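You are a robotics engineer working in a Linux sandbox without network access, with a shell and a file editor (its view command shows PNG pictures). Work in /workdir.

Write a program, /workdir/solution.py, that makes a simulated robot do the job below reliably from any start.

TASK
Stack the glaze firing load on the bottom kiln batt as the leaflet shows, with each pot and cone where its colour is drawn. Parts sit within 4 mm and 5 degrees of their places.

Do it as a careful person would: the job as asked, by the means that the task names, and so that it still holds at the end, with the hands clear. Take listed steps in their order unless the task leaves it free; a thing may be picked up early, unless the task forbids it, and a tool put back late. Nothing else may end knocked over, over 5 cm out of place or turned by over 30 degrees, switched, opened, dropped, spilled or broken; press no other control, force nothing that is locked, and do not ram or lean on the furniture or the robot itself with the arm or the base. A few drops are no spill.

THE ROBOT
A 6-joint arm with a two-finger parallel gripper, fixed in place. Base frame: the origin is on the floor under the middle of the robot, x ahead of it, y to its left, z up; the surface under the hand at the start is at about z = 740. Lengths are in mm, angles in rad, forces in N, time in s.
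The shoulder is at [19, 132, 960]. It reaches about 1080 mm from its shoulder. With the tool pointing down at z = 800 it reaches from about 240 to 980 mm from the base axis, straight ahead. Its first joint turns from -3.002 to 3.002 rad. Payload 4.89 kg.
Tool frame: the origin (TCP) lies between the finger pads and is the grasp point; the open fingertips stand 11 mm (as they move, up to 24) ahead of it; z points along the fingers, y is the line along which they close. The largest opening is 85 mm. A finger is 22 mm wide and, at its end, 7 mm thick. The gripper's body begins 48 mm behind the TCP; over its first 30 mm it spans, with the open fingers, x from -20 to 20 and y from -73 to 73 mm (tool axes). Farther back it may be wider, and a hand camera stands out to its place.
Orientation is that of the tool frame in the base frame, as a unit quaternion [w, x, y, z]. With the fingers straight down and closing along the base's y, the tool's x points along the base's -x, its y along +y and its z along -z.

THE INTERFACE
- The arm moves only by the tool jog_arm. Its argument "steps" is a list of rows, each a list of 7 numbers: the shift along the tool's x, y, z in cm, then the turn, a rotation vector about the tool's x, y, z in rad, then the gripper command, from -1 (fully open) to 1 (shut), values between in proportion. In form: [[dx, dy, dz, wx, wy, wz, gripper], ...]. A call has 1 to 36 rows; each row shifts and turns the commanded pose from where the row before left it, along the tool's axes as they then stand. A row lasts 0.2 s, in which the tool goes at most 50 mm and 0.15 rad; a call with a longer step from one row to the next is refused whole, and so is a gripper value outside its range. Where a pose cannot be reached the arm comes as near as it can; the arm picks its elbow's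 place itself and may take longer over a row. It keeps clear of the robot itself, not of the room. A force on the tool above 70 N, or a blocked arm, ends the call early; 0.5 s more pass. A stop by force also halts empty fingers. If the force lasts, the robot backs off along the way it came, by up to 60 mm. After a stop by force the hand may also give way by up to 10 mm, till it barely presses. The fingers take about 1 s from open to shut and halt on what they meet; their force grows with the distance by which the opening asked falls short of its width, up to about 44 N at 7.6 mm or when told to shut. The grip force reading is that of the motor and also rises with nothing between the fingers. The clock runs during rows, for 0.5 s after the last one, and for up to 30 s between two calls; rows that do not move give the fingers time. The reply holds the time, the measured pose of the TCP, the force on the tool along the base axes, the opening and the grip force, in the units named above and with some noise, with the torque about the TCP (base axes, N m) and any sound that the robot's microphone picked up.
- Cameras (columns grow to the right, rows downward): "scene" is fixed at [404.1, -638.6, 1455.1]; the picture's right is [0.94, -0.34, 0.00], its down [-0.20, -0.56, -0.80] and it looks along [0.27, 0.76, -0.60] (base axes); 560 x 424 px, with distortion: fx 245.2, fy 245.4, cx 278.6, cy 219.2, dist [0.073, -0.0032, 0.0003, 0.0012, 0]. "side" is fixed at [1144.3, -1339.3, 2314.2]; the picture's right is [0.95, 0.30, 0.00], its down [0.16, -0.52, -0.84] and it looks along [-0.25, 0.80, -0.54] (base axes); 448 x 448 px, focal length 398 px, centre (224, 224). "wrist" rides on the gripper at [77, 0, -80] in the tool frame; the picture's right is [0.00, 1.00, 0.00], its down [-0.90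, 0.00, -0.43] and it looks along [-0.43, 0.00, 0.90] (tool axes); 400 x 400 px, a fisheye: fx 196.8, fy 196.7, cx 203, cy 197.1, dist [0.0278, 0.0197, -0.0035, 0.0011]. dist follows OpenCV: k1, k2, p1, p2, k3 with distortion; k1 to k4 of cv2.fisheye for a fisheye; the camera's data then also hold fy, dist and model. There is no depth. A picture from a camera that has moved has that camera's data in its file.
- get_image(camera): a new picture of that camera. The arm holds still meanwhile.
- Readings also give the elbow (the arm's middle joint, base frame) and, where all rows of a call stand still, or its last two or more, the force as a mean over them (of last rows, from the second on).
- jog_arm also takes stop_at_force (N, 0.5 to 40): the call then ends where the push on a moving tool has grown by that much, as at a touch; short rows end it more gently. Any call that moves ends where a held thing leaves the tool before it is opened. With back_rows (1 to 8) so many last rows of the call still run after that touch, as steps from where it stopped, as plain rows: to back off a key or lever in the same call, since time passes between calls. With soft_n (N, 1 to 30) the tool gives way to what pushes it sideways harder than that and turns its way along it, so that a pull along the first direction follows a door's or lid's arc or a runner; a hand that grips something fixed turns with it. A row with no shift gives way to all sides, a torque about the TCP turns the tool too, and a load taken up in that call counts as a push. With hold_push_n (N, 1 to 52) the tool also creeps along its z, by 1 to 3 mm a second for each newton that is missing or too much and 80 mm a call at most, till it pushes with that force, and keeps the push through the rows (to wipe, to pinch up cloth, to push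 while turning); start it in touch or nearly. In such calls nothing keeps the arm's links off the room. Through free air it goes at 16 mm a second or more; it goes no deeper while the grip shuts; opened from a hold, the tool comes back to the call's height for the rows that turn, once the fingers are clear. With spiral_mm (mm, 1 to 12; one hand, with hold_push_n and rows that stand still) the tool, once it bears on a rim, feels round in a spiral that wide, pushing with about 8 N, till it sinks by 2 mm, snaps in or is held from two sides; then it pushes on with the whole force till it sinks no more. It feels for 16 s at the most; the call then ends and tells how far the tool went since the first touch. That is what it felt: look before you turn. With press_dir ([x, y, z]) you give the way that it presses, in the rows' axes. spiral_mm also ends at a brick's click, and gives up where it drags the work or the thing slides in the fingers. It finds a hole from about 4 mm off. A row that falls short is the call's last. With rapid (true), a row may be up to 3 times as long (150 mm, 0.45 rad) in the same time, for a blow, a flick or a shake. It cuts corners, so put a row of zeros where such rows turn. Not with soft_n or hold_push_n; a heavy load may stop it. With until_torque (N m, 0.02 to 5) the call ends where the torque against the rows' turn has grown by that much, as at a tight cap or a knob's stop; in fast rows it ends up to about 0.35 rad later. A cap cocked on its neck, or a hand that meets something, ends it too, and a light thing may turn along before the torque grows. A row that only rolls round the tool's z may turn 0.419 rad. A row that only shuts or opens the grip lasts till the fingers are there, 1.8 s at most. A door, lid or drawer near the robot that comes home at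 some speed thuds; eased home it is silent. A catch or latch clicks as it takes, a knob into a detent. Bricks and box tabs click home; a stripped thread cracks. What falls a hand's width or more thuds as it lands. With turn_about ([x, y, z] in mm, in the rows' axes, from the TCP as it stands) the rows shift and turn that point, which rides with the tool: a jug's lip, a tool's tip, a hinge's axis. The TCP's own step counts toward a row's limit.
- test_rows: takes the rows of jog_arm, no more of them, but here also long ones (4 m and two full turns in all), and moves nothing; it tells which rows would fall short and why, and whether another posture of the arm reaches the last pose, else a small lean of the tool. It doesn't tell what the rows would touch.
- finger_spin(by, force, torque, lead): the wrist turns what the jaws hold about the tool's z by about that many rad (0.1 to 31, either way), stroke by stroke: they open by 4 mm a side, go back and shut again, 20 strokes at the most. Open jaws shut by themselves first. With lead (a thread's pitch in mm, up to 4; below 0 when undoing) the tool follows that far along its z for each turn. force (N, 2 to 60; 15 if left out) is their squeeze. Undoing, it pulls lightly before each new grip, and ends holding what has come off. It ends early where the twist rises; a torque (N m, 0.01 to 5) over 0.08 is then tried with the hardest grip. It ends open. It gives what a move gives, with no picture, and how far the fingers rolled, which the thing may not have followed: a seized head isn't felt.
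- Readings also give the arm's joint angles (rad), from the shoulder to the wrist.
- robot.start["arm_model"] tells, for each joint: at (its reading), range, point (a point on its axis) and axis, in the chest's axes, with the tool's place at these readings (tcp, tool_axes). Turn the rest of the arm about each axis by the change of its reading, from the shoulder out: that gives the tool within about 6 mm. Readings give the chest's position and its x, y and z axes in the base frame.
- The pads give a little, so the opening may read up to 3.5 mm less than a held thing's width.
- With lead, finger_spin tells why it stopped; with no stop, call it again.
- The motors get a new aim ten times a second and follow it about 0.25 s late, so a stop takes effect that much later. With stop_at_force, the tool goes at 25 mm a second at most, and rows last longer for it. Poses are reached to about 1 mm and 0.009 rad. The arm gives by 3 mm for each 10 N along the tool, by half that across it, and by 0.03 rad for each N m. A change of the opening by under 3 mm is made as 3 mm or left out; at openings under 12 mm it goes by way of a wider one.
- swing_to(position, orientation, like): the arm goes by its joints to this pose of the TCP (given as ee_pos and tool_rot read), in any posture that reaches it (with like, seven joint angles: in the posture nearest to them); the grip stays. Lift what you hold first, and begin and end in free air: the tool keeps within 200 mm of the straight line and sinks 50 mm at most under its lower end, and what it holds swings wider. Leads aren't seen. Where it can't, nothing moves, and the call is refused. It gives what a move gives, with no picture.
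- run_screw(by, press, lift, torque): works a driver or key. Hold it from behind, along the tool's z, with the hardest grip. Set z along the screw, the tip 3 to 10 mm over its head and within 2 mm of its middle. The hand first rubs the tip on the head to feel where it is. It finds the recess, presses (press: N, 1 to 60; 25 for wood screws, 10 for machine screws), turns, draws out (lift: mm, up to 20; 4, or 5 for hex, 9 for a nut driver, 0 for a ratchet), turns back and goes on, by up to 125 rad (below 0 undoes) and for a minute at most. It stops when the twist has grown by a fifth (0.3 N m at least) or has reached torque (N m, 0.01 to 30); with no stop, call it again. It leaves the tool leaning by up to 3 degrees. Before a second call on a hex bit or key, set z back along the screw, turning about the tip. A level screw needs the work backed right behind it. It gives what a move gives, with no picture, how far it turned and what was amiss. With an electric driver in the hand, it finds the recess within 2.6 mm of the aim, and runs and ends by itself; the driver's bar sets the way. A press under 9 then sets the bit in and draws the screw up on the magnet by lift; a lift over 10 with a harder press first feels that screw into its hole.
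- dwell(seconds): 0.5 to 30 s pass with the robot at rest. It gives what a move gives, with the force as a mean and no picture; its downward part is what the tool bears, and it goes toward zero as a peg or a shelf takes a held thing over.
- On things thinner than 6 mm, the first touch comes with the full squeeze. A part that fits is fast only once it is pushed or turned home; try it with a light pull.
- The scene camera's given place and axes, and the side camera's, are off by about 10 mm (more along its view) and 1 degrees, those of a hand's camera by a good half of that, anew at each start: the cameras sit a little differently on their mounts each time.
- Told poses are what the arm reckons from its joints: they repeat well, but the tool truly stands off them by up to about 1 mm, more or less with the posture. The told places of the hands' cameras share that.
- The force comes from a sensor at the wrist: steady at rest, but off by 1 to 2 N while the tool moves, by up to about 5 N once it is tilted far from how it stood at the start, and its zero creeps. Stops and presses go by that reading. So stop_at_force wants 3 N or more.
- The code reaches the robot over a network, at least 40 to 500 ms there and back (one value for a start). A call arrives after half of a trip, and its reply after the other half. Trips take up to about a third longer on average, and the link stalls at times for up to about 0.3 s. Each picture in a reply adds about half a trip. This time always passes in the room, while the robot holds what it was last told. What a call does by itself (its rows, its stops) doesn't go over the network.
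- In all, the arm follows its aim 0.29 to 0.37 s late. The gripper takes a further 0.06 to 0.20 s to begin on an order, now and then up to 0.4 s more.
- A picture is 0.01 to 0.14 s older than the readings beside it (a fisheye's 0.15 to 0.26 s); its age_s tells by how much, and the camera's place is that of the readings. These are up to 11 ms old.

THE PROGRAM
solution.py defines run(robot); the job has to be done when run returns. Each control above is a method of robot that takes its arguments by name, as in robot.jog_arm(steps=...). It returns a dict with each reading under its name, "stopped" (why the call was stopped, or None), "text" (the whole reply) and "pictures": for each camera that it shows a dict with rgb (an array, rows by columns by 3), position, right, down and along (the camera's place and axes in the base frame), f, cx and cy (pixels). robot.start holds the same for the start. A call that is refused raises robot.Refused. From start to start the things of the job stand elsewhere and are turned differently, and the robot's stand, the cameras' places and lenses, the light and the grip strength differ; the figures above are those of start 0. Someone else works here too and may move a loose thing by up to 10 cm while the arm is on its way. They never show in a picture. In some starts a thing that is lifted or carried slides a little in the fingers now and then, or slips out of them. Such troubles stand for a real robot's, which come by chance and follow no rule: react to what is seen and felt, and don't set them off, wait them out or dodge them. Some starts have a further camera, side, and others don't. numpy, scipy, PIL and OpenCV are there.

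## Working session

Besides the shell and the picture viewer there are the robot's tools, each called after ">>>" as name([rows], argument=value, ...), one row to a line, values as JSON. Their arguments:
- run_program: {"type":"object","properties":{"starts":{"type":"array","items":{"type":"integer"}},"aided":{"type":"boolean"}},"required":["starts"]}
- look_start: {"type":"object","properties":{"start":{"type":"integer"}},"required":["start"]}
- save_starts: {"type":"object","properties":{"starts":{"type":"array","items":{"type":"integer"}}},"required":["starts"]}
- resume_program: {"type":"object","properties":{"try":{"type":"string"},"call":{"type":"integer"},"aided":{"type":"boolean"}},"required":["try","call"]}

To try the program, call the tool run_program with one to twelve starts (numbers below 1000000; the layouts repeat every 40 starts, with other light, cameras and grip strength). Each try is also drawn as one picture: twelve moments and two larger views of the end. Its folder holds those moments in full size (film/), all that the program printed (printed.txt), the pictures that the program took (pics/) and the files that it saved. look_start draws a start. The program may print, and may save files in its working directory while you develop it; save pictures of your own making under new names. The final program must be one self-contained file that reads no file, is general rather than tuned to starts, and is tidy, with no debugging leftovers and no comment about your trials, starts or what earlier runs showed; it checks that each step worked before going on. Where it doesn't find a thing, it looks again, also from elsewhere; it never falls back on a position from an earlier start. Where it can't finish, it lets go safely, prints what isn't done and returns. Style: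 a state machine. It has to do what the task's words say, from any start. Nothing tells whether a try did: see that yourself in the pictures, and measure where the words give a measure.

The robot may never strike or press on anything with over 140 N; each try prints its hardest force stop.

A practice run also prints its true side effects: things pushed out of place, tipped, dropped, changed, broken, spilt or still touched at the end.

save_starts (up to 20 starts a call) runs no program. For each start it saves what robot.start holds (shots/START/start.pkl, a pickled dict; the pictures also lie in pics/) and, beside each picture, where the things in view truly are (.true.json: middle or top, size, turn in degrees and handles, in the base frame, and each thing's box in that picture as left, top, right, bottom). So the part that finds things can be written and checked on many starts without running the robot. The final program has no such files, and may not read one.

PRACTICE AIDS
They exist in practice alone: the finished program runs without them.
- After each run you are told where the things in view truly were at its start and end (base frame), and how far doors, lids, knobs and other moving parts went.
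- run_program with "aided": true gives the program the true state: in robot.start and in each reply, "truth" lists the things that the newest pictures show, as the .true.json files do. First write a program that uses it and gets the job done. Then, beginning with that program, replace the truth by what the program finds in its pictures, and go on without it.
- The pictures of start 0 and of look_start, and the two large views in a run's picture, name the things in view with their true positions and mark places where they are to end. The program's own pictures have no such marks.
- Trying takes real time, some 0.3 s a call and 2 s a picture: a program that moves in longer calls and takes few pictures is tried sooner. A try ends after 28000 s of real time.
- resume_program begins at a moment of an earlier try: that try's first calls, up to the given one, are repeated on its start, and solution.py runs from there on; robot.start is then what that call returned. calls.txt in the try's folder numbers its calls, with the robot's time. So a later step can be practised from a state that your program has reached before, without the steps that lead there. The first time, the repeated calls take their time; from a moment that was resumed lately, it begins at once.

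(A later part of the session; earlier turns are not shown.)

```bash
cd /workdir; cat src/h_plan.py src/i_arm.py
```

```text
from g_search import *
# ---------------------------------------------------------------- keeping clear


@lru_cache(maxsize=None)
def hand_shape(opening):
    return Shape(hand_pieces(opening), spacing=5.0)


def arm_balls(q):
    """Centres and radii of balls that fill the arm, the gripper's body and the camera."""
    elbow, end, side, wrist, tool = arm_points(q)
    z, link = tool.R[:, 2], unit(wrist - end - WRIST_SIDE * side)
    rods = [((ARM_FOOT + elbow) / 2 + UPPER_ARM_SIDE * side, elbow + UPPER_ARM_SIDE * side, 54, 10),
            (elbow + 15 * side, elbow + 150 * side, 59, 7),
            (elbow + FOREARM_SIDE * side, end + FOREARM_SIDE * side, 42, 18),
            (end - 10 * side, end + WRIST_SIDE * side, 46, 7),
            (end + WRIST_SIDE * side - 20 * link, wrist + 20 * link, 46, 7),
            (wrist - 20 * z, tool.p - 110 * z, 44, 8),
            (tool.to_world((80, 0, -92)), tool.to_world((45, 0, -130)), 29, 3)]
    return (np.vstack([np.linspace(a, b, count) for a, b, _, count in rods]),
            np.concatenate([np.full(count, radius) for _, _, radius, count in rods]))


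class Room:
    """The things to keep clear of."""

    def __init__(self, bodies):
        skins = [body.pose.to_world(body.shape.skin) for body in bodies]
        self.leaflets = [body for body in bodies if body.shape is LEAFLET]
        self.slabs = [body for body in bodies if body.shape.radius > 70 and body.shape is not LEAFLET]
        self.small = np.vstack([np.zeros((0, 3))] + [skin for skin, body in zip(skins, bodies) if body.shape.radius <= 70])
        self.tree = cKDTree(np.vstack([np.zeros((1, 3))] + skins))

    def arm_gap(self, q):
        centres, radii = arm_balls(q)
        distances = self.tree.query(centres, distance_upper_bound=100)[0]
        return float((np.minimum(distances, centres[:, 2] - TABLE_Z) - radii).min())

    def gaps(self, body):
        """A body's distance from small things, from the leaflet and from slabs or the table."""
        near = self.small[np.abs(self.small - body.centre).max(1) < body.shape.radius + 15]
        skin = body.pose.to_world(body.shape.skin)
        low = skin[skin[:, 2] < max([TABLE_Z] + [slab.top for slab in self.slabs]) + 25]
        return (body.gap(near).min(initial=40.0),
                min([40.0] + [leaflet.gap(skin).min() for leaflet in self.leaflets]),
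                min([skin[:, 2].min() - TABLE_Z] + [slab.gap(low).min(initial=40.0) for slab in self.slabs]))

    def tightness(self, tool, opening, reach=0.0):
        """A cost for having the hand there: infinite if that is out of reach or touches something."""
        q = joints_for(tool)
        if q is None:
            return np.inf
        arm = self.arm_gap(q)
        if arm < 3:
            return np.inf
        small, leaflet, slab = self.gaps(Body(hand_shape(round(opening)), tool.shifted(reach * tool.R[:, 2])))
        if small < 2 or leaflet < 5 or slab < 1:
            return np.inf
        return (2.0 * np.exp(-(small - 2) / 4) + 2.0 * np.exp(-(min(arm, leaflet) - 3) / 7) + 0.3 * np.exp(-slab)
                + 2.0 * np.exp(-(q[2] - JOINT_LOW[2]) / 0.15) + 0.5 * np.exp(-(JOINT_HIGH[5] - abs(q[5])) / 0.1))

    def column(self, tool, grip, opening):
        """The cost of coming straight down to a pose with open fingers, which reach farther as they shut."""
        cost, reach = 0.0, fingertip(grip.width) - fingertip(opening)
        for rise in (0, 18, 45, 80):
            cost = max(cost, self.tightness(tool.shifted(rise * UP), opening, reach))
            if cost == np.inf:
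                break
        return cost


# ---------------------------------------------------------------- choosing a grip

EVERY_WAY = np.radians(np.arange(0, 360, 15))
LEANS = np.radians([0, 8, 16, 24, 32, 40, 50, 60, 75, 90, 105, 120, 135, 150, 180])
SKEWS = np.radians([0, 15, -15, 28, -28, 38, -38, 48, -48])
TIPS, RELEASE = "tips", 12.0

# For each kind: headings of the hand, the width, and ways to set the pads, as
# (place along the hand's heading, height on the part, depth from the fingertips or TIPS, cost).
GRIPS = {
    SETTERS: (EVERY_WAY, 51.0, [(0, 2.0, TIPS, 0.0), (0, 4.5, TIPS, 0.8)]),
    POTS: (EVERY_WAY, 46.0, [(0, 39, 12, 0.0), (0, 39, 6, 0.5)]),
    PROPS: (EVERY_WAY, 26.0, [(0, 48, 14, 0.0), (0, 48, 5, 0.3), (0, 57, 8, 0.6), (0, 34, 5, 0.8)]),
    SHELVES: (np.radians([90, 270]), 32.2, [(0, -5.0, TIPS, 0.0)]),
    HOLDERS: (np.radians([0, 180]), 28.0, [(0, 2.0, TIPS, 0.0), (0, 6.0, TIPS, 1.0)]
              + [(place, 2.0, TIPS, abs(place) / 20) for place in (-44, -32, -18, 18, 32, 44)]),
    CONES: (np.radians([0, 60, 120, 180, 240, 300]), 13.5, [(0, 15.0, TIPS, 0.0), (0, 19.0, TIPS, 1.0)]),
}


class Grip:
    """A way to hold a part: hold is the part's pose in the tool frame.

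    With a skew, the fingers come down at that angle to the part and turn it as they shut.
    """

    def __init__(self, kind, yaw, lean, way, skew):
        _, self.width, ways = GRIPS[kind]
        place, height, depth, self.cost = ways[way]
        self.skew = skew
        self.opening = min(85.0, (self.width + 22 * abs(np.sin(skew))) / np.cos(skew) + RELEASE + 2)
        self.cost += 1.2 * min(abs(lean), 1.0) ** 1.5 + (1.0 + 3 * abs(skew) if skew else 0.0)
        self.sort = (way, lean) if kind.period == ROUND else (way, lean, yaw)
        R, tip = tool_rotation(yaw, lean), fingertip(self.width)
        spot = place * heading(yaw) + height * UP
        if kind is CONES:
            spot += 2.25 * np.cos(3 * yaw) * heading(yaw - np.pi / 2)
        if depth is TIPS:
            pad = R @ (-7 * np.clip(lean / 0.45, -1, 1), 0, tip - 4)
            pad[2] = min((R @ (x, 0, tip))[2] for x in (-11, 11))
        else:
            pad = R @ (0, 0, tip - depth)
        self.hold = Pose(R, spot - pad).inv()
        self.approach = Pose(rot_z(skew) @ R, spot - rot_z(skew) @ pad)


@lru_cache(maxsize=None)
def grips_for(kind):
    yaws, _, ways = GRIPS[kind]
    leans = [sign * lean for lean in LEANS for sign in ((1, -1) if 0 < lean < np.pi else (1,))
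             if lean < (0.3 if kind is SHELVES else 0.9 if ways[0][2] is TIPS else 4.0)]
    skews = SKEWS if kind is HOLDERS else [0.0]
    return [Grip(kind, yaw, lean, way, skew) for yaw in yaws for lean in leans for way in range(len(ways))
            for skew in skews]


def equivalents(kind, pose):
    """The poses in which a part of this kind would look the same."""
    turns = EVERY_WAY if kind.period == ROUND else np.arange(0, 2 * np.pi - 0.1, kind.period)
    return [pose @ flat_pose(0, 0, 0, turn) for turn in turns]


def levelled(part):
    """The part's pose; a round one is spun till its y axis lies level."""
    if part.kind.period != ROUND or part.pose.tilt < 0.05:
        return part.pose
    up = part.pose.R[2]
    return part.pose @ flat_pose(0, 0, 0, np.arctan2(up[1], up[0]))


def handy(tool):
    """Whether the fingers point downward and close about level."""
    return tool.R[2, 2] < -0.4 and abs(tool.R[2, 1]) < 0.42


def best_setting(kind, goal, grip, room, hold=None, roll=None):
    """The cheapest tool pose that puts a part in this grip at the goal, as (cost, tool)."""
    best = (np.inf, None)
    tools = [pose @ (hold or grip.hold).inv() for pose in equivalents(kind, goal)]
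    joints = [joints_for(tool) if handy(tool) else None for tool in tools]
    options = [(0.15 * abs(q[5] - (roll or 0.0)), tool) for q, tool in zip(joints, tools) if q is not None]
    for cost, tool in sorted(options, key=lambda option: option[0]):
        if cost + 0.1 < best[0]:
            best = min(best, (cost + room.column(tool, grip, grip.width + RELEASE), tool), key=lambda option: option[0])
    return best


def plan_move(part, goal, others, shunned=()):
    """The cheapest grip that both takes the part and sets it at the goal, as (cost, grip, tool at the part)."""
    here = Room(others if part.kind is SHELVES else [*others, part])
    there, pose = Room(others), levelled(part)
    options, settings, best = [], {}, (np.inf, None, None)
    for grip in grips_for(part.kind):
        tool = pose @ grip.approach
        if handy(tool) and joints_for(tool) is not None:
            options.append((grip.cost + 3 * abs(tool.R[2, 1]) + 1.5 * sum(grip is old for old in shunned), grip, tool))
    for cost, grip, tool in sorted(options, key=lambda option: option[0]):
        if cost + min(settings.values(), default=0.0) * 0.8 + 0.15 > best[0]:
            break
        if cost + settings.get(grip.sort, 0.0) < best[0]:
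            cost += here.column(tool, grip, grip.opening)
            if grip.skew and cost < best[0] and min(there.gaps(Body(part.shape, (tool @ grip.hold).shifted(3 * UP)))) < 1:
                continue
            if cost < best[0]:
                if grip.sort not in settings:
                    settings[grip.sort] = best_setting(part.kind, goal, grip, there)[0]
                best = min(best, (cost + settings[grip.sort], grip, tool), key=lambda option: option[0])
    return best


# ---------------------------------------------------------------- routes and places to look from

CRUISING_Z = BOARD_Z + 80.0


def straight(a, b):
    distance, angle = apart(a, b)
    count = int(max(distance / 20, angle / 0.08)) + 1
    return [between(a, b, (index + 1) / count) for index in range(count)]


def swing(a, b):
    """The poses on the way from a to b when all joints turn evenly."""
    first, last = joints_for(a, 0.12), joints_for(b, 0.12)
    count = int(max(apart(a, b)[0] / 18, np.abs(last - first).max() / 0.08)) + 1
    return [arm_points(q)[4] for q in np.linspace(first, last, count + 1)[1:-1]] + [b]


def raised(tool, height):
    """The pose lifted to a height, and drawn in if that is needed to reach it."""
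    inward = unit((ARM_FOOT - tool.p) * [1, 1, 0])
    for back in range(0, 260, 20):
        pose = tool.shifted(max(0.0, height - tool.p[2]) * UP + back * inward)
        if joints_for(pose, 0.12) is not None:
            return pose
    return None


def find_route(start, goal, room, opening, load=None):
    """A clear way, as low as may be: straight up, round by the joints and straight down. None if there is none."""

    def gaps(tool):
        q = joints_for(tool, 0.12)
        if q is None:
            return np.full(4, -np.inf)
        around = room.gaps(Body(hand_shape(round(opening)), tool))
        if load:
            around = np.minimum(around, room.gaps(Body(load[0], tool @ load[1])))
        return np.array([room.arm_gap(q), *around])

    needed = np.minimum([8, 15, 15, 15], np.minimum(gaps(start), gaps(goal)) - 1.5)
    hanging = max(tool.p[2] - Body(load[0], tool @ load[1]).bottom for tool in (start, goal)) if load else 24.0
    for lift in (0, 30, 60, 100, 160, 240, 330):
        height = max(min(start.p[2], goal.p[2]), CRUISING_Z + hanging) + lift
        up, over = raised(start, height), raised(goal, height)
        if up is not None and over is not None:
            path = straight(start, up) + swing(up, over) + straight(over, goal)
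            if all(np.all(gaps(pose) >= needed) for pose in path):
                return path
    return None


def find_vantage(arm, point, distance, bodies, seen_from=(), facing=None):
    """A pose that shows a point, from another side than the given eyes did. None if there is none."""
    room, mount, out = Room(bodies), arm.camera.mount, np.arctan2(*(point - ARM_FOOT)[1::-1])
    screens = [body for body in bodies if body.gap(point) > 8]
    options = []
    for yaw in EVERY_WAY:
        for lean, towards in ((0, 0), (0.3, out), (0.55, out), (0.35, yaw)):
            R = tool_rotation(yaw, lean, towards)
            for back, farther in ((0, 0), (0, 70), (70, 0), (140, 0), (0, 160)):
                eye = point - R @ mount.R[:, 2] * (distance + farther) - back * heading(out)
                tool = Pose(R, eye - R @ mount.p)
                q = joints_for(tool) if min(eye[2], tool.p[2]) > 865 else None
                if q is not None:
                    cost = 0.6 * lean + (back + farther) / 90 + np.abs(q - arm.joints) @ [0.5, 0.3, 0.3, 0.2, 0.3, 0.2]
                    cost += sum(2.5 * np.exp(-(angle_between(eye - point, old - point) / 0.5) ** 2) for old in seen_from)
                    cost += 0 if facing is None else 4 * angle_between(eye - point, facing) ** 2
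                    options.append((cost, tool, eye))
    best = (np.inf, None)
    for cost, tool, eye in sorted(options, key=lambda option: option[0]):
        if cost > best[0]:
            break
        if not Body(hand_shape(85), tool).hides(point[None], eye, 12)[0]:
            cost += 2 * room.tightness(tool, 85) + 3 * any(body.hides(point[None], eye)[0] for body in screens)
            best = min(best, (cost, tool), key=lambda option: option[0])
    return best[1]
from h_plan import *
# ---------------------------------------------------------------- driving the robot


class Trouble(Exception):
    """A move or a check did not work out."""


class Arm:
    """The robot's controls, in terms of tool poses and openings."""

    def __init__(self, robot):
        self.robot, self.opening = robot, 85.0
        self.read(robot.start)
        self.camera = Camera(robot.start["pictures"]["wrist"], self.tool)

    def read(self, reply):
        self.tool = Pose(rotation_of(reply["tool_rot"]), reply["ee_pos"])
        self.joints = np.delete(reply["joint angles"], 2)
        self.width, self.stopped = float(reply["width"]), reply.get("stopped")
        self.force, self.grip_force = np.array(reply["ft_force"], float), float(reply["finger_force"])  #dev

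    def jog(self, poses, still=0, **options):
        """Go through the poses, one a row. Returns why the arm stopped early, or None."""
        poses, command = [*poses, *[poses[-1]] * still], float(np.clip(1 - 2 * self.opening / 85, -1, 1))
        for first in range(0, len(poses), 36):
            chunk = [self.tool, *poses[first:first + 36]]
            rows = [[*(a.to_local(b.p) / 10).tolist(), *rotvec(a.R.T @ b.R).tolist(), command]
                    for a, b in zip(chunk, chunk[1:])]
            try:
                self.read(self.robot.jog_arm(steps=rows, **options))
            except self.robot.Refused as refusal:
                raise Trouble(f"a move was refused ({refusal})") from refusal
            if self.stopped:
                break
        return self.stopped

    def follow(self, path, pace=1.0, still=3):
        """Run along a path, speeding up and slowing down gently."""
        path = [self.tool, *path]
        rows = np.cumsum([0] + [max(np.divide(apart(a, b), (43 * pace, 0.135 * pace))) + 1e-6
                                for a, b in zip(path, path[1:])])
        count = int(rows[-1]) + 3
        speeds = np.minimum(np.minimum(np.arange(count) + 1, count - np.arange(count)), 3)
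        places = np.interp(np.cumsum(speeds) / speeds.sum() * rows[-1], rows, np.arange(len(path)))
        poses = [between(path[int(place)], path[min(int(place) + 1, len(path) - 1)], place % 1) for place in places]
        if self.jog(poses, still):
            raise Trouble(self.stopped)
        if apart(self.tool, path[-1])[0] > 6:
            raise Trouble("the arm fell short of a pose")

    def line(self, goal, pace=0.6, still=3):
        self.follow(straight(self.tool, goal), pace, still)

    def feel(self, waypoints, force, slow=0.0):
        """Go through waypoints, the last stretch slowly, till the tool meets something. Returns whether it did."""
        poses, end = [], waypoints[-1]
        for a, b in zip([self.tool, *waypoints], waypoints):
            count = int(max(np.divide(apart(a, b), (1.2, 0.01)))) + 1
            poses += [between(a, b, (index + 1) / count) for index in range(count)]
        return bool(self.jog([pose for index, pose in enumerate(poses)
                              if index % 4 == 3 or apart(pose, end)[0] <= slow + 1e-6], stop_at_force=force))

    def set_opening(self, opening):
        if opening != self.opening:
            self.opening = opening
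            self.jog([self.tool], 1)

    def look(self):
        picture = self.robot.get_image(camera="wrist")["pictures"]["wrist"]
        self.camera.note(picture, self.tool)
        return View(picture, self.camera, self.width)
```

```bash
cd /workdir; cat src/j_bench.py; cat dev_tail.py; cat dev.py; cat ed.py; cat snaps.py; cat mkset.py; cat rp.py
```

```text
from i_arm import *
# ---------------------------------------------------------------- what is known of the bench

KIT = ([(POTS, colour, 1) for colour in POT_COLOURS]
       + [(HOLDERS, "terracotta", 1), (SETTERS, "white", 3), (PROPS, "white", 3)]
       + [(CONES, colour, 1) for colour in ("red", "white", "grey")])
SHELF_STEP = 5
STANDING = np.array([8, 8, 0.02, 1e-4, 1e-4, 0.2])
NEARLY = np.array([8, 8, 0.5, 0.02, 0.02, 0.2])


class Place:
    """Where a part of the load belongs, on the base that bears it; it sinks so far into or over that."""

    def __init__(self, step, kind, colour, base, spot, height, sinks=0.0):
        self.step, self.kind, self.colour, self.base = step, kind, colour, base
        self.offset, self.sinks = flat_pose(*spot, height), sinks
        self.part, self.seat, self.tries = None, None, 0

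    def __str__(self):
        return f"step {self.step}: {self.colour} {self.kind.name} at {self.offset.p[:2].tolist()} on the {self.base.name}"


def places_for(pots, cones):
    """The leaflet's steps, given the colours that it shows."""
    return ([Place(2, SETTERS, "white", BATTS, spot, BATT_THICK) for spot in SETTER_SPOTS]
            + [Place(3, POTS, colour, BATTS, spot, BATT_THICK + SETTER_FLOOR, 6) for colour, spot in zip(pots, SETTER_SPOTS)]
            + [Place(4, PROPS, "white", BATTS, spot, BATT_THICK, 9) for spot in STUD_SPOTS]
            + [Place(SHELF_STEP, SHELVES, "white", BATTS, (0, 0), BATT_THICK + PROP_HEIGHT, 7.5)]
            + [Place(6, POTS, colour, SHELVES, spot, SHELF_THICK) for colour, spot in zip(pots[3:], SHELF_POT_SPOTS)]
            + [Place(7, HOLDERS, "terracotta", SHELVES, HOLDER_SPOT, SHELF_THICK)]
            + [Place(8, CONES, colour, HOLDERS, spot, HOLDER_FLOOR, 12) for colour, spot in zip(cones, CONE_SPOTS)])


def stood_at(kind, pose, goal):
    """The pose at the goal that a part of this kind gets to with the least turning."""
    upright = Pose(rot(unit(np.cross(pose.R[:, 2], goal.R[:, 2])) * angle_between(pose.R[:, 2], goal.R[:, 2])) @ pose.R)
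    turn = (goal.inv() @ upright).yaw
    return goal @ flat_pose(0, 0, 0, turn if kind.period == ROUND else turn - wrap(turn, kind.period))


def miss(part, goal):
    """How far a part is shifted and turned from a goal."""
    return apart(part.pose, stood_at(part.kind, part.pose, goal))


class Bench:
    """The things found so far, and the places of the load."""

    def __init__(self, plates, leaflet):
        self.parts, self.leaflet, self.boards, self.fixtures, self.places = list(plates), leaflet, [], [], []
        self.area = flat_pose(*leaflet.pose.p[:2], 0, leaflet.pose.yaw)

    def only(self, kind):
        return next(part for part in self.parts if part.kind is kind)

    def things(self, but=None):
        """What may stand in the way of a look."""
        return [body for body in [self.leaflet, *self.parts] if body is not but]

    def obstacles(self, but=None):
        return self.things(but) + self.boards + self.fixtures

    def place_of(self, part):
        return next((place for place in self.places if place.part is part), None)

    def loose(self):
        return [part for part in self.parts if part.kind is not BATTS and not part.held and not self.place_of(part)]

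    def open_places(self):
        """The empty places of the first step that isn't done."""
        empty = [place for place in self.places if not place.part]
        return [place for place in empty if place.step == empty[0].step]

    def lacking(self):
        counts = [(kind, colour, count - sum(part.kind is kind and part.colour == colour for part in self.parts))
                  for kind, colour, count in KIT]
        return [entry for entry in counts if entry[2] > 0]

    def goal(self, place):
        """Where a place lies; the shelf goes by where the props really stand."""
        props = [other.seat.p - other.offset.p for other in self.places if other.kind is PROPS and other.part]
        shift = np.mean(props, axis=0) * [1, 1, 0] if props and place.kind is SHELVES else 0.0
        return self.only(place.base).pose @ place.offset.shifted(shift)

    def fill(self, place, part):
        base = self.only(place.base).pose
        level = stood_at(part.kind, part.pose, self.goal(place))
        part.pose = part.pose @ flat_pose(0, 0, 0, self.goal(place).yaw - level.yaw)
        place.part, place.seat = part, base.inv() @ part.pose

    def shift(self, part, pose):
        """Note a part's new pose; what it bears goes along."""
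        part.pose = pose
        for place in self.places:
            if place.part and place.base is part.kind:
                self.shift(place.part, pose @ place.seat)

    def floors(self, point):
        """The heights that a loose part near a point may stand at."""
        plates = [plate for plate in (self.only(BATTS), self.only(SHELVES)) if plate.gap(point) < 150]
        return [TABLE_Z, BOARD_Z] + [plate.top for plate in plates]

    def forget(self, part, pose):
        """Note that a part was lost at a pose."""
        if part.kind is SHELVES:
            part.pose = pose
        else:
            self.parts.remove(part)

    def stand(self, part, views):
        """Put a part that is about upright exactly on its floor, if the views bear that out."""
        if part.pose.tilt < 0.25:
            options = [part]
            for floor in self.floors(part.centre):
                if abs(floor - part.pose.p[2]) < 5:
                    level = stood_at(part.kind, part.pose, flat_pose(*part.pose.p[:2], floor, part.pose.yaw))
                    options.append(refine(part.copy(level, STANDING), views, self.things(part), rough=()))
            best = max(options, key=lambda one: one.score * (0.85 if one is part else 1))
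            part.pose, part.give = best.pose, best.give

    def scan(self, views, frame, size, floors):
        """Search a stretch of the bench for the parts that are lacking."""
        heights = np.arange(TABLE_Z + 5.5, max(floors) + 63, 9)
        volume = Volume(views, frame, size, 4, heights)
        for kind, colour, count in self.lacking():
            cones, found = [part for part in self.loose() if part.kind is CONES], []
            if kind is CONES and cones and max(size) > 400:
                around = Volume(views, flat_pose(*cones[0].centre[:2], 0), (280, 280), 4, heights)
                found = search(around, kind, colour, self.things(), floors, count)
            for part in found or search(volume, kind, colour, self.things(), floors, count):
                self.parts.append(part)
                self.stand(part, part.views)
                note("found", colour, kind.name, part.pose, part.score, part.give is STANDING)  #dev

    def recheck(self, views, point, radius):
        """Fit the loose parts round a point anew, and forget those that are gone."""
        for part in self.loose():
            near = nearest_views(views, part.centre, 4, self.things())
            if part.kind is not SHELVES and near and np.linalg.norm((part.centre - point)[:2]) < radius:
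                seen = polish(part.copy(give=LOOSE), near, self.things(part))
                note("recheck", part.colour, part.kind.name, seen.pose, seen.score)  #dev
                if seen.score > FOUND and not any(overlap(seen, other) for other in self.things(part)):
                    part.pose, part.give, part.views = seen.pose, LOOSE, near
                    part.support, part.match = seen.support, seen.match
                    self.stand(part, near)
                else:
                    self.parts.remove(part)

    def add_rack(self):
        """The rack shows by the row of cones that it holds."""
        feet = np.array([part.pose.p for part in self.loose() if part.kind is CONES and part.pose.tilt < 0.2])
        if len(feet) == 3:
            _, spreads, directions = np.linalg.svd(feet[:, :2] - feet[:, :2].mean(0))
            if spreads[1] < 5:
                middle = flat_pose(*feet.mean(0)[:2], BOARD_Z, np.arctan2(*directions[0, ::-1]))
                self.fixtures.append(Body(Shape([box(-78, 78, -14, 14, 0, 11)], spacing=4.0), middle))

    def add_battens(self, shelf):
        """The battens that the shelf rested on stay behind."""
        self.fixtures.append(Body(Shape([box(-105, 105, -75, 75, BOARD_Z - shelf.p[2], 0)], spacing=10.0), shelf))

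    def free_spots(self, part):
        """Level spots on the boards or beside them with room for a part and the hand, the best first."""
        room, spots = Room(self.things(part) + self.fixtures), []
        for point in self.area.to_world([(x, y, 0) for x in range(-480, 481, 20) for y in range(-380, -59, 20)]):
            edge = min(((np.abs(board.pose.to_local(point)) - board.shape.corners.max(0))[:2].max()
                        for board in self.boards), default=np.inf)
            point[2] = BOARD_Z if edge < 0 else TABLE_Z
            clearance, reach = room.tree.query(point + 15 * UP)[0], np.linalg.norm((point - ARM_FOOT)[:2])
            if part.shape.radius < min(abs(edge), clearance - 12) and edge < 130 and 550 < reach < 880:
                spots.append((abs(reach - 720) / 5 - min(clearance, 110.0) + 30 * (edge > 0), point))
        chosen = []
        for _, point in sorted(spots, key=lambda spot: spot[0]):
            if all(np.linalg.norm(point - other) > 70 for other in chosen):
                chosen.append(point)
        return chosen[:3]

    def resting_poses(self, part):
        """Ways to put a part aside: upright, or else as it lies, with its top towards the robot."""
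        upright, lying = [], []
        for point in self.free_spots(part):
            out = np.arctan2(*(point - ARM_FOOT)[1::-1])
            upright.append(flat_pose(*point, out))
            if part.kind in (POTS, PROPS, CONES, HOLDERS) and part.pose.tilt > 0.7:
                rest = part.kind.rests[1]
                for turn in (0.0, 0.9, -0.9):
                    R = rot_z(out + np.pi + turn - np.arctan2(rest.R[1, 2], rest.R[0, 2])) @ rest.R
                    lying.append(Pose(R, point + rest.lift * UP - (R @ part.shape.middle) * [1, 1, 0]))
        return upright + lying

import pickle, time, os, traceback
_T0 = time.time(); _SN = []; _LOG = []
def _f(x):
    if isinstance(x, Pose):
        return "<%.1f %.1f %.1f y%.1f t%.1f>" % (*x.p, np.degrees(x.yaw), np.degrees(x.tilt))
    if isinstance(x, (bool, np.bool_)): return str(bool(x))
    if isinstance(x, (float, np.floating)): return "%.2f" % x
    if isinstance(x, np.ndarray): return "[" + " ".join(_f(v) for v in x) + "]"
    if isinstance(x, (tuple, list)): return "(" + " ".join(_f(v) for v in x) + ")"
    return str(x)
_NOTES = []
def note(*a):
    _NOTES.append("%3d %4.0f " % (len(_LOG), time.time() - _T0) + " ".join(_f(x) for x in a))
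    if os.environ.get("LOUD"): print(_NOTES[-1], flush=True)
def snap(view, bodies, others, zoom=2):
    im = cv2.resize(view.rgb.astype(np.uint8)[:, :, ::-1], None, fx=zoom, fy=zoom, interpolation=cv2.INTER_CUBIC).copy()
    for b in bodies:
        _, px, _, k = visible_contour(b, view, in_the_way(others, b, view.place.p))
        for p, kk in zip((px + .5) * zoom - .5, k):
            cv2.circle(im, tuple((p * 16).round().astype(int)), 12, [(0, 0, 255), (255, 0, 255), (0, 200, 0)][kk], -1, cv2.LINE_AA, 4)
    _SN.append(("s%03d" % len(_LOG), cv2.imencode(".jpg", im, [1, 88])[1]))
class _Rec:
    def __init__(s, r): s.r, s.start, s.Refused = r, r.start, r.Refused
    def __getattr__(s, n):
        def f(**k):
            o = getattr(s.r, n)(**k); _LOG.append((n, k, o)); return o
        return f
_print = print
def print(*a, **k):
    _NOTES.append("%3d PRINT " % len(_LOG) + " ".join(map(str, a))); _print(*a)
def run(robot):
    global JOB
    try:
        JOB = Job(_Rec(robot)); JOB.run()
    except Exception as e:
        if type(e).__name__ == "Stop": raise
        print(traceback.format_exc()[-600:])
    finally:
        if not os.environ.get("LOUD"):
            open("notes.txt", "w").write("\n".join(_NOTES) + "\n")
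            pickle.dump((robot.start, _LOG, _SN), open("log.pkl", "wb"))
            _print("calls", len(_LOG), "real", round(time.time() - _T0), "cpu", round(time.process_time()))
import sys,pickle,glob,os,time; sys.path.insert(0,'/workdir/src')
import importlib
for f in sorted(glob.glob('/workdir/src/[a-h]_*.py')):
    globals().update(vars(importlib.import_module(os.path.basename(f)[:-3])))
np.set_printoptions(suppress=True,linewidth=200)
def load(path):
    L=pickle.load(open(path+'/log.pkl','rb'))
    s=L[0]['state']; cam=Camera(L[0]['pictures']['wrist'],Pose(rotation_of(s['tool_rot']),s['ee_pos']))
    V=[];T={}
    for l in L:
        v=View(l['pictures']['wrist'],cam,l['state']['width']); v.tag=l.get('tag'); v.truth=l.get('truth',[]); V.append(v)
        for t in l.get('truth',[]): T[(t['name'],tuple(t['centre']))]=t
    return cam,V,list(T.values())
def named(T,n): return [t for t in T if n in t['name']]
def tpose(t): return flat_pose(*t['centre'][:2],t['foot_top_z'][0],np.radians(t['yaw']))
def overlay(v,bodies,zoom=3,centre=None,half=None,others=()):
    im=cv2.resize(v.rgb.astype(np.uint8)[:,:,::-1],None,fx=zoom,fy=zoom,interpolation=cv2.INTER_CUBIC).copy()
    m=cv2.resize(v.clear,None,fx=zoom,fy=zoom); cs,_=cv2.findContours((m>.5).astype(np.uint8),cv2.RETR_LIST,cv2.CHAIN_APPROX_NONE); cv2.drawContours(im,cs,-1,(255,255,0),1)
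    for b in bodies:
        _,px,_,k=visible_contour(b,v,[o for o in [*bodies,*others] if o is not b])
        for p,kk in zip((px+.5)*zoom-.5,k): cv2.circle(im,tuple((p*16).round().astype(int)),12,[(0,0,255),(255,0,255),(0,200,0)][kk],-1,cv2.LINE_AA,4)
    if centre is not None:
        c=((v.pixels(np.asarray(centre,float))+.5)*zoom).astype(int); h=int(half*zoom)
        im=cv2.copyMakeBorder(im,2000,2000,2000,2000,cv2.BORDER_CONSTANT)[c[1]-h+2000:c[1]+h+2000,c[0]-h+2000:c[0]+h+2000]
    return im
def sheet(ims,n,name='v/a.png'):
    ims=list(ims)
    while len(ims)%n: ims.append(np.zeros_like(ims[0]))
    cv2.imwrite(name,np.vstack([np.hstack(ims[i:i+n]) for i in range(0,len(ims),n)]))
RUNS=sorted(glob.glob('/workdir/runs/007_*'))+sorted(glob.glob('/workdir/runs/006_*'))
def calibrated(r):
    cam,V,T=load(r)
    b=Body(BATT,tpose(named(T,'batt')[0]),LEVEL); s=Body(SHELF,tpose(named(T,'shelf')[0]),LEVEL*[1,1,100,1,1,1])
    fit([b,s],V,(10,8,6,4,3,2,1.5,1.5),camera=cam); cam.calibrated=True
    for v in V: v.forget()
    return cam,V,T,b,s

def setup(r):
    cam,V,T=load(r); O=[v for v in V if v.tag=='over']
    P=find_plates(O,cam); cam.calibrated=True
    for v in V: v.forget()
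    fit(P,V,(3,2,1.5,1.5),camera=cam)
    L=find_leaflet(O,P)
    return cam,V,T,P,L
def F(x,n=1): return np.round(np.asarray(x,float),n).tolist()
KINDS={k.name:k for k in(BATTS,SHELVES,SETTERS,POTS,PROPS,HOLDERS,CONES)}
def dataset(name):
    r=glob.glob('/workdir/runs/'+name)[0]; st,L,*rest=pickle.load(open(r+'/log.pkl','rb'))
    D=pickle.load(open(r+'/set.pkl','rb')) if os.path.exists(r+'/set.pkl') else rest[1]
    cam=Camera(st['pictures']['wrist'],Pose(rotation_of(st['tool_rot']),st['ee_pos'])); cam.told_mount=Pose(*D['mount']); cam.correct(D['error']); cam.calibrated=True
    leaflet=Body(LEAFLET,Pose(*D['leaflet']),LEVEL,'white'); V=[]
    for k in D['looks']:
        o=L[k['call']-1][2]; v=View(o['pictures']['wrist'],cam,k['width']); v.call,v.state,v.truth=k['call'],k['state'],o.get('truth',[]); v.parts=[]; v.part=None; v.leaflet=leaflet
        for n,c,p,held,placed,mine in k['parts']:
            q=Part(KINDS[n],c,Pose(*p)); q.held,q.placed=held,placed; v.parts.append(q)
            if mine: v.part=q
        v.goal=k['goal'] and Pose(*k['goal']); V.append(v)
    return cam,V
def of(v,kind): return next(p for p in v.parts if p.kind is kind)
def rest(v,p): return [q for q in v.parts if q is not p]+[v.leaflet]
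def sub(f,a,b):
    f='/workdir/src/'+f if '/' not in f else f
    s=open(f).read(); assert s.count(a)>=1,(f,a); open(f,'w').write(s.replace(a,b))
def between(f,a,b,new):
    f='/workdir/src/'+f if '/' not in f else f
    s=open(f).read(); i=s.index(a); j=s.index(b,i+1) if b else len(s); open(f,'w').write(s[:i]+new+s[j:])
import sys,pickle,cv2,numpy as np,glob
r=glob.glob('/workdir/runs/'+sys.argv[1])[0]
_,L,S=pickle.load(open(r+'/log.pkl','rb'))
S={n:b for n,b in S}
crop=None; n=3; names=[]
for a in sys.argv[2:]:
    if a.startswith('c'): crop=list(map(int,a[1:].split(',')))
    elif a.startswith('n'): n=int(a[1:])
    else: names.append(int(a))
ims=[]
for k in names:
    if 's%03d'%k in S: im=cv2.imdecode(S['s%03d'%k],1)
    else: im=cv2.resize(np.asarray(L[k-1][2]['pictures']['wrist']['rgb'])[:,:,::-1].astype(np.uint8),None,fx=2,fy=2,interpolation=cv2.INTER_CUBIC)
    if crop: im=im[2*crop[1]:2*crop[3],2*crop[0]:2*crop[2]].copy()
    cv2.putText(im,str(k),(5,20),0,.7,(255,255,0),2); ims.append(im)
while len(ims)%n: ims.append(ims[0]*0)
cv2.imwrite('v/a.png',np.vstack([np.hstack(ims[i:i+n]) for i in range(0,len(ims),n)]))
from rp import *
for name in sys.argv[1:]:
    r=glob.glob('/workdir/runs/'+name)[0]; st,L,_=pickle.load(open(r+'/log.pkl','rb'))
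    m=module(r+'/solution.py'); R=[]
    job=m.Job(m._Rec(Fake(st,L,10**9)))
    pk=lambda p:(p.R.copy(),p.p.copy())
    look=m.Arm.look
    def mylook(self):
        v=look(self); fr=[f.name for f in __import__('traceback').extract_stack()]
        state=[n for n in fr if n in('overview','calibrate','read','survey','seek','locate','place','check','inspect')][-1]
        b=job.bench; mv=job.move
        R.append(dict(call=len(m._LOG),state=state,width=self.width,tool=pk(self.tool),
            parts=[(p.kind.name,p.colour,pk(self.tool@mv.hold if p.held else p.pose),p.held,bool(b.place_of(p)),bool(mv and mv.part is p)) for p in b.parts] if b else [],
            hold=pk(mv.hold) if mv else None,goal=pk(mv.goal) if mv else None))
        return v
    m.Arm.look=mylook
    try: job.run()
    except Stop: pass
    pickle.dump(dict(looks=R,error=job.arm.camera.error,mount=pk(job.arm.camera.told_mount),leaflet=pk(job.bench.leaflet.pose)),open(r+'/set.pkl','wb'))
    print(name,len(R),len(m._LOG),len(L))
"""Replay a recorded try with the solution.py that made it (or the current one), stopping at a call."""
import sys,pickle,glob,os,types,importlib.util
os.environ['LOUD']=os.environ.get('LOUD','')
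import numpy as np,cv2
np.set_printoptions(suppress=True,linewidth=200)
class Stop(Exception): pass
class Fake:
    class Refused(Exception): pass
    def __init__(s,start,log,upto): s.start,s.log,s.i,s.upto=start,log,0,upto
    def __getattr__(s,n):
        def f(**k):
            if s.i>=min(s.upto,len(s.log)): raise Stop
            m,kk,o=s.log[s.i]; s.i+=1
            if m!=n: print('diverged at',s.i); raise Stop
            return o
        return f
def module(path):
    spec=importlib.util.spec_from_file_location('sol',path); m=importlib.util.module_from_spec(spec); spec.loader.exec_module(m); return m
def replay(name,upto=10**9,own=True):
    r=glob.glob('/workdir/runs/'+name)[0]; st,L,_=pickle.load(open(r+'/log.pkl','rb'))
    m=module(r+'/solution.py' if own else '/workdir/solution.py')
    job=m.Job(m._Rec(Fake(st,L,upto)))
    try: job.run()
    except Stop: pass
    return m,job,L
```

```bash
cd /workdir; cat src/k_job.py
```

```text
from j_bench import *
# ---------------------------------------------------------------- the job

OVERVIEW_HEIGHT, OVERVIEW_REACH = 1130.0, 640.0
OVERVIEW_TURNS = np.radians([(-15, 90), (20, 90), (55, 90), (40, -90), (5, -90), (-25, -90)])
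SURVEY_AIMS = [(-440, -150), (-420, -290), (-280, -290), (-290, -150), (-140, -290),
               (140, -290), (280, -290), (290, -150), (420, -290), (440, -150)]
HOVER, SQUEEZE, TOUCH = 70.0, 7.0, 4.0
FIRM, SLID = np.array([1.5, 0.5, 0.15, 0.01, 0.01, 0.02]), np.array([4, 0.5, 3, 0.02, 0.15, 0.03])
PROBES = np.vstack([np.zeros((2, 3)), ring(1.1, 0, count=6), ring(2.1, 0, count=10)])
MOST_TROUBLES, MOST_SURVEYS = 30, 5


class State(Enum):
    OVERVIEW, CALIBRATE, READ, SURVEY, CHOOSE, LOCATE, PICK, CARRY, PLACE, CHECK = range(10)
    INSPECT, SEEK, RECOVER, GIVE_UP, FINISH, END = range(10, 16)


class Move:
    """A part's way to its place or, without one, to a spot where it is put aside."""

    def __init__(self, part, place, goal, grip, tool):
        self.part, self.place, self.goal, self.grip, self.tool = part, place, goal, grip, tool
        self.origin, self.hold = part.pose, grip.hold

    @property
    def sinks(self):
        return self.place.sinks if self.place else 0.0


class Job:
    """The state machine. Each state is a method that returns the next state."""

    def __init__(self, robot):
        self.arm, self.bench, self.move = Arm(robot), None, None
        self.views, self.shunned = [], []
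        self.troubles, self.surveys, self.inspected = 0, 0, None
        self.amiss, self.just_searched = None, False

    def run(self):
        state = State.OVERVIEW
        while state is not State.END:
            note("==", state.name)  #dev
            try:
                state = getattr(self, state.name.lower())()
            except Trouble as trouble:
                print(f"{state.name.lower()}: {trouble}")
                self.troubles += 1
                state = {State.GIVE_UP: State.FINISH, State.FINISH: State.END}.get(state, State.RECOVER)

    # ---- helpers

    @property
    def held(self):
        return self.move.part if self.move and self.move.part.held else None

    @property
    def grip_holds(self):
        return self.arm.width > self.arm.opening + 2.0

    def travel(self, goal, opening=None):
        """Go to a pose by a clear way; the fingers may change their opening meanwhile."""
        arm, held = self.arm, self.held
        route = find_route(arm.tool, goal, Room(self.bench.obstacles(held)), max(arm.width, opening or 0),
                           held and (held.shape, self.move.hold))
        if route is None:
            raise Trouble("there is no clear way")
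        arm.opening = opening or arm.opening
        arm.follow(route)

    def look_at(self, point, distance, seen_from=(), facing=None):
        """A view of a point, or None if there is no place to look from."""
        pose = find_vantage(self.arm, point, distance, self.bench.obstacles(), seen_from, facing)
        if pose is None:
            return None
        self.travel(pose, 85)
        return self.arm.look()

    def look_round(self, point, distance, count):
        views = []
        for _ in range(count):
            views += filter(None, [self.look_at(point, distance, [view.place.p for view in views])])
        if not views:
            raise Trouble("there is no place to look from")
        return views

    def track(self, base, views):
        """Fit a part that bears others anew."""
        seen = base.copy(give=STANDING)
        fit([seen], views, (4, 3, 2, 1.5, 1.5), others=self.bench.things(base))
        note("track", base.kind.name, base.pose.inv() @ seen.pose, seen.support, seen.seen)  #dev
        if seen.seen > 40:
            if seen.support < 0.25:
                raise Trouble(f"the {base.kind.name} isn't where it was")
            self.bench.shift(base, seen.pose)

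    def sight_load(self):
        """Look where the held part sits in the fingers, and where its base stands."""
        move, view = self.move, self.arm.look()
        part, tool = move.part, view.tool
        part.pose = tool @ move.hold
        firm = part.copy(give=FIRM)
        fit([firm], [view], (3, 2, 1.5, 1.5), axes=tool.R)
        slid = [part.copy(part.pose.shifted(-drop * UP), SLID) for drop in (0, 4, 8)]
        for one in slid:
            fit([one], [view], (6, 4, 3, 2, 1.5, 1.5), axes=tool.R)
        seen = max([firm, *slid], key=lambda one: one.support * (1.0 if one is firm else 0.8))
        note("in hand", seen is firm, *[(tool.to_local(s.centre) - tool.to_local(part.centre), (tool.R.T @ rotvec(s.pose.R @ part.pose.R.T))[1] * 57.3, s.support) for s in (firm, max(slid, key=lambda one: one.support))], self.arm.width)  #dev
        part.pose, move.hold = seen.pose, tool.inv() @ seen.pose
        if move.place:
            self.track(self.bench.only(move.place.base), [view])
            move.goal = self.bench.goal(move.place)
        snap(view, [part] + ([self.bench.only(move.place.base)] if move.place else []), self.bench.things())  #dev

    def setting(self):
        """The tool pose that sets the held part at its goal."""
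        move = self.move
        return stood_at(move.part.kind, self.arm.tool @ move.hold, move.goal) @ move.hold.inv()

    def offset(self):
        """From the goal to where the held part is."""
        return (self.arm.tool @ self.move.hold).p - self.move.goal.p

    # ---- getting to know the bench

    def overview(self):
        arm = self.arm
        arm.line(arm.tool.shifted(max(0.0, OVERVIEW_HEIGHT - arm.tool.p[2]) * UP), 1.0, 0)
        for azimuth, turn in OVERVIEW_TURNS + 0.15 * self.troubles:
            spot = (ARM_FOOT + OVERVIEW_REACH * heading(azimuth))[:2]
            arm.follow(swing(arm.tool, Pose(tool_rotation(azimuth + turn), [*spot, OVERVIEW_HEIGHT])))
            self.views.append(arm.look())
        plates = find_plates(self.views, arm.camera)
        if plates is None:
            raise Trouble("the batt and the shelf weren't found")
        arm.camera.calibrated = True
        for view in self.views:
            view.forget()
        leaflet = find_leaflet(self.views, plates)
        if leaflet is None:
            raise Trouble("the leaflet wasn't found")
        self.bench = Bench(plates, leaflet)
        note("plates", plates[0].pose, plates[1].pose, leaflet.pose, plates[0].support, plates[1].support, leaflet.support)  #dev
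        return State.CALIBRATE

    def calibrate(self):
        plates = [self.bench.only(BATTS), self.bench.only(SHELVES)]
        self.views += self.look_round(plates[0].centre, 200, 4)
        fit(plates, self.views, (4, 3, 2, 1.5, 1.5), others=[self.bench.leaflet], camera=self.arm.camera)
        fit([self.bench.leaflet], self.views)
        note("plates", plates[0].pose, plates[1].pose, self.bench.leaflet.pose, plates[0].support, plates[1].support, self.arm.camera.error * [1, 1, 1, 57, 57, 57])  #dev
        return State.READ

    def read_spots(self, spots, half_width, seen_from):
        """The colours at spots of the leaflet, in a close view of their own."""
        leaflet = self.bench.leaflet
        for _ in range(2):
            view = self.look_at(leaflet.pose.to_world((*np.mean(spots, 0), 0)), 200, seen_from, leaflet.pose.R[:, 2])
            if view:
                seen_from.append(view.place.p)
                page = Body(LEAFLET, leaflet.pose, NEARLY)
                fit([page], [view])
                snap(view, [page], [])  #dev
                colours = drawn_colours(view, page, spots, half_width)
                if colours is not None and page.support > 0.3:
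                    return colours
        raise Trouble("the leaflet can't be seen well")

    def read(self):
        lower_eyes, upper_eyes = [], []
        for _ in range(3):
            lower = self.read_spots(DRAWN_LOWER_POTS, 3.0, lower_eyes)
            upper = self.read_spots(DRAWN_UPPER_POTS + DRAWN_CONES, 0.7, upper_eyes)
            pots, cones = name_pots(np.vstack([lower, upper[:2]]), self.arm.camera.cast), name_cones(upper[2:])
            note("read", pots, cones, upper[2:])  #dev
            if pots and cones:
                self.bench.places = places_for(pots, cones)
                return State.SURVEY
        raise Trouble("the leaflet's colours aren't plain")

    def survey(self):
        bench, views = self.bench, []
        self.surveys += 1
        if self.surveys > MOST_SURVEYS:
            return State.GIVE_UP
        for x, y in SURVEY_AIMS:
            point = bench.area.to_world((x, y + 40 * (self.surveys - 1), BOARD_Z))
            views += filter(None, [self.look_at(point, 270, [view.place.p for view in views[-2:]])])
        frame, size = bench.area @ flat_pose(0, -180, 0), (1200, 720)
        if not bench.boards:
            views += self.views
            fit([bench.only(BATTS), bench.only(SHELVES)], views, others=[bench.leaflet], camera=self.arm.camera)
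            note("camera", self.arm.camera.error * [1, 1, 1, 57, 57, 57], bench.only(BATTS).pose, bench.only(SHELVES).pose)  #dev
            bench.boards = find_boards(views, frame, size, bench.things())
            note("boards", *[(b.pose, b.shape.corners.max(0)[:2] * 2) for b in bench.boards])  #dev
        bench.recheck(views, frame.p, np.inf)
        bench.scan(views, frame, size, [TABLE_Z, BOARD_Z])
        if not bench.fixtures:
            bench.add_rack()
        return State.CHOOSE

    def seek(self):
        """Look closely round the spot where something is amiss."""
        bench, point = self.bench, np.array([*self.amiss[:2], max(self.amiss[2] - 40, BOARD_Z + 15)])
        self.troubles += 1
        views = self.look_round(point, 250, 3)
        self.review(views)
        bench.recheck(views, point, 170)
        bench.scan(views, flat_pose(*point[:2], 0), (380, 380), bench.floors(point))
        self.amiss, self.just_searched = None, True
        return State.CHOOSE

    def review(self, views):
        """Fit the batt and the parts on it anew; a part that is off its place counts as loose again."""
        bench, sound = self.bench, True
        self.track(bench.only(BATTS), views)
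        for place in bench.places:
            if place.part:
                seen = place.part.copy(give=STANDING)
                fit([seen], views, (3, 2, 1.5, 1.5), others=bench.things(place.part))
                distance, angle = miss(seen, bench.goal(place))
                note("review", place, bench.goal(place).inv() @ seen.pose, seen.support, seen.seen)  #dev
                hidden = place.step < SHELF_STEP and bench.place_of(bench.only(SHELVES))
                if seen.seen > 60 and not hidden:
                    bench.shift(place.part, seen.pose)
                    if seen.support > 0.2 and distance < 3.6 and angle < 0.07:
                        bench.fill(place, place.part)
                    else:
                        place.part, self.amiss, sound = None, seen.centre, False
        return sound

    # ---- moving one part

    def choose(self):
        bench = self.bench
        places = bench.open_places()
        step = places[0].step if places else np.inf
        if self.troubles > MOST_TROUBLES:
            return State.GIVE_UP
        if step in (SHELF_STEP, np.inf) and self.inspected != step:
            self.inspected = step
            return State.INSPECT
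        if not places:
            return State.FINISH
        pairs = [(place, part) for place in places for part in bench.loose()
                 if part.kind is place.kind and part.colour == place.colour]
        if not pairs:
            return State.SURVEY
        pairs.sort(key=lambda pair: np.linalg.norm(pair[1].pose.p - bench.goal(pair[0]).p) + 1000 * pair[1].pose.tilt)
        self.move = self.direct_move(pairs) or self.move_aside(*pairs[0])
        if not self.move:
            self.amiss = pairs[0][1].centre
            raise Trouble(f"there is no grip for {pairs[0][0]}")
        return State.LOCATE

    def direct_move(self, pairs):
        """An easy move of one of the parts to its place, else the least hard one, else None."""
        best = (np.inf, None)
        for place, part in pairs:
            goal = self.bench.goal(place)
            cost, grip, tool = plan_move(part, goal, self.bench.obstacles(part), self.shunned)
            note("plan", place, part.pose, cost, grip and (grip.sort, grip.skew), tool and joints_for(tool))  #dev
            if cost < best[0]:
                best = cost, Move(part, place, goal, grip, tool)
            if cost < 5:
                break
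        return best[1]

    def move_aside(self, place, part):
        """A move to a spot from which the part can be taken to its place, or None."""
        best, others = (np.inf, None), self.bench.obstacles(part)
        for pose in self.bench.resting_poses(part):
            cost, grip, tool = plan_move(part, pose, others, self.shunned)
            if cost < best[0]:
                cost += min(plan_move(part.copy(pose), self.bench.goal(place), others)[0], 20.0)
                note("plan aside", pose, cost, (grip.sort, grip.skew))  #dev
                if cost < best[0]:
                    best = cost, Move(part, None, pose, grip, tool)
            if best[0] < 7:
                break
        return best[1]

    def locate(self):
        move, bench = self.move, self.bench
        part, hover = move.part, move.tool.shifted(HOVER * UP)
        self.amiss = part.centre
        self.travel(hover, 85 if Room(bench.obstacles()).tightness(hover, 85) < 2 else move.grip.opening)
        view = self.arm.look()
        seen = refine(part.copy(give=STANDING if part.give is STANDING else NEARLY), [view], bench.things(part),
                      STANDING, (5, 3))
        found = seen.support > 0.3 and np.linalg.norm(seen.centre - part.centre) < 5
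        shares = [colour_inside(other, [view], bench.things(other)) for other in bench.loose()
                  if np.linalg.norm(other.centre - part.centre) < 170]
        moved = any(len(share) > 25 and np.mean(share) < 0.15 for share in shares)
        note("locate", seen.centre - part.centre, seen.support, seen.match, seen.seen, [np.mean(s) for s in shares if len(s) > 25])  #dev
        snap(view, [seen], bench.things(part))  #dev
        if (moved or not found) and not (self.just_searched and seen.support > 0.15):
            return State.SEEK
        if found:
            turn = stood_at(part.kind, part.pose, seen.pose)
            move.tool = turn @ part.pose.inv() @ move.tool
            part.pose = move.origin = turn
        self.just_searched = False
        return State.PICK

    def pick(self):
        move, arm = self.move, self.arm
        part, arm.opening = move.part, move.grip.opening
        arm.line(move.tool.shifted((HOVER - 10) * UP), still=1)
        if arm.feel([move.tool.shifted((HOVER - 20) * UP), move.tool], 6.0) and arm.tool.p[2] > move.tool.p[2] + 2:
            self.shunned.append(move.grip)
            raise Trouble(f"the fingers met something on the way to the {part.kind.name}")
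        arm.set_opening(move.grip.width - SQUEEZE)
        note("gripped", move.tool.inv() @ arm.tool, arm.force, arm.width, arm.grip_force)  #dev
        if abs(arm.width - move.grip.width + 1) > 3.5:
            self.shunned.append(move.grip)
            raise Trouble(f"the fingers shut to {arm.width:.0f} mm on the {part.kind.name}")
        part.held, move.hold = True, move.grip.hold.shifted(arm.tool.to_local(move.tool.p) * [1, 0, 1])
        if part.kind is SHELVES and abs(part.pose.p[2] - SHELF_REST_Z) < 4:
            self.bench.add_battens(part.pose)
        if arm.feel([arm.tool.shifted(20 * UP)], 20.0):
            raise Trouble(arm.stopped)
        arm.line(arm.tool.shifted((HOVER - 20) * UP), still=0)
        return State.CARRY

    def carry(self):
        move = self.move
        _, tool = best_setting(move.part.kind, move.goal, move.grip, Room(self.bench.obstacles(move.part)),
                               move.hold, self.arm.joints[5])
        if tool is None:
            raise Trouble(f"the {move.part.kind.name} can't be set down in this grip")
        if self.grip_holds:
            self.travel(tool.shifted((move.sinks + 28) * UP))
        if not self.grip_holds:
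            raise Trouble(f"the {move.part.kind.name} has left the fingers")
        return State.PLACE

    def place(self):
        move, arm = self.move, self.arm
        self.sight_load()
        if move.sinks > 7:
            self.insert()
        else:
            tool = self.setting()
            arm.line(tool.shifted((move.sinks + 12) * UP), still=0)
            arm.feel([tool.shifted((move.sinks + 6) * UP), tool.shifted(-6 * UP)], TOUCH, 10)
            note("touch", bool(arm.stopped), self.offset(), arm.force)  #dev
        if not self.grip_holds:
            raise Trouble(f"the {move.part.kind.name} has left the fingers")
        if self.offset()[2] > 10:
            raise Trouble(f"the {move.part.kind.name} met something on its way down")
        pose = arm.tool @ move.hold
        arm.set_opening(move.grip.width + RELEASE)
        move.part.held, move.part.pose = False, pose.shifted((move.goal.p[2] - pose.p[2]) * UP)
        self.amiss = move.part.centre
        arm.line(arm.tool.shifted(HOVER * UP))
        return State.CHECK

    def insert(self):
        """Lower the part into or over its seat; where it meets the rim, probe round the spot."""
        move, arm = self.move, self.arm
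        for index, probe in enumerate(PROBES):
            if index < 2:
                arm.line(self.setting().shifted((move.sinks + 4) * UP))
                self.sight_load()
                if apart(arm.tool, self.setting())[1] > 0.012:
                    arm.line(self.setting().shifted((move.sinks + 4) * UP), still=1)
            for _ in range(4):
                shift = probe + (move.sinks + 3) * UP - self.offset()
                if np.linalg.norm(shift[:2]) < 0.4:
                    break
                arm.jog([arm.tool.shifted(max(shift[2], 0) * UP), arm.tool.shifted(shift)], 1)
            arm.feel([arm.tool.shifted(-(self.offset()[2] + 4) * UP)], TOUCH, 30)
            note("probe", index, bool(arm.stopped), self.offset(), arm.force)  #dev
            if self.offset()[2] < 2.5 or not self.grip_holds:
                return
            arm.jog([arm.tool.shifted(max(2.0, move.sinks + 3 - self.offset()[2]) * UP)])
        raise Trouble(f"the {move.part.kind.name} doesn't go home")

    def check(self):
        move, bench = self.move, self.bench
        part, view = move.part, self.arm.look()
        if move.place:
            self.track(bench.only(move.place.base), [view])
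            move.goal = bench.goal(move.place)
        seen = part.copy(stood_at(part.kind, part.pose, move.goal), STANDING)
        fit([seen], [view], (5, 4, 3, 2, 1.5, 1.5), others=bench.things(part))
        note("check", move.goal.inv() @ seen.pose, miss(seen, move.goal), seen.support, seen.seen)  #dev
        snap(view, [seen], bench.things(part))  #dev
        if seen.support < 0.25:
            return State.SEEK
        part.pose, part.give, self.amiss = seen.pose, STANDING, None
        if move.place:
            move.place.tries += 1
            distance, angle = miss(part, move.goal)
            if distance < min(1.8 + 0.4 * move.place.tries, 3.5) and angle < 0.06:
                bench.fill(move.place, part)
            else:
                self.troubles += 1
        return State.CHOOSE

    def inspect(self):
        """Look the load over, before the shelf hides its lower level and at the end."""
        middle = self.bench.only(BATTS).centre + (20 if self.inspected == SHELF_STEP else 95) * UP
        if self.review(self.look_round(middle, 220, 3)):
            return State.CHOOSE
        self.inspected = None
        return State.SEEK

    # ---- when things go wrong, and the end

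    def recover(self):
        arm, move, held = self.arm, self.move, self.held
        if self.troubles > (MOST_TROUBLES if self.bench and self.bench.places else 3):
            return State.GIVE_UP
        if not self.bench:
            return State.OVERVIEW
        if held and self.grip_holds:
            arm.line(arm.tool.shifted(20 * UP), still=0)
            if move.place:
                self.shunned.append(move.grip)
                self.amiss, move.place, move.goal = move.goal.p, None, move.origin
            return State.CARRY
        if held:
            held.held, self.amiss = False, arm.tool.p
            self.bench.forget(held, arm.tool @ move.hold)
        if move and arm.tool.p[2] < move.tool.p[2] + HOVER - 5:
            arm.set_opening(move.grip.opening)
            arm.line(Pose(arm.tool.R, [*arm.tool.p[:2], move.tool.p[2] + HOVER]), still=0)
        self.move = None
        return State.READ if not self.bench.places else State.CHOOSE if self.amiss is None else State.SEEK

    def give_up(self):
        """Set down what is held, right where it is."""
        arm = self.arm
        if self.held:
            arm.feel([Pose(arm.tool.R, [*arm.tool.p[:2], TABLE_Z])], TOUCH)
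            arm.set_opening(self.move.grip.opening)
        return State.FINISH

    def finish(self):
        undone = [place for place in self.bench.places if not place.part] if self.bench and self.bench.places else None
        if undone is None:
            print("Not done: nothing was stacked.")
        for place in undone or []:
            print("Not done:", place)
        self.arm.line(raised(self.arm.tool, OVERVIEW_HEIGHT - 80) or self.arm.tool, 1.0)
        if undone == []:
            print("The load is stacked.")
        return State.END


def run(robot):
    Job(robot).run()
```

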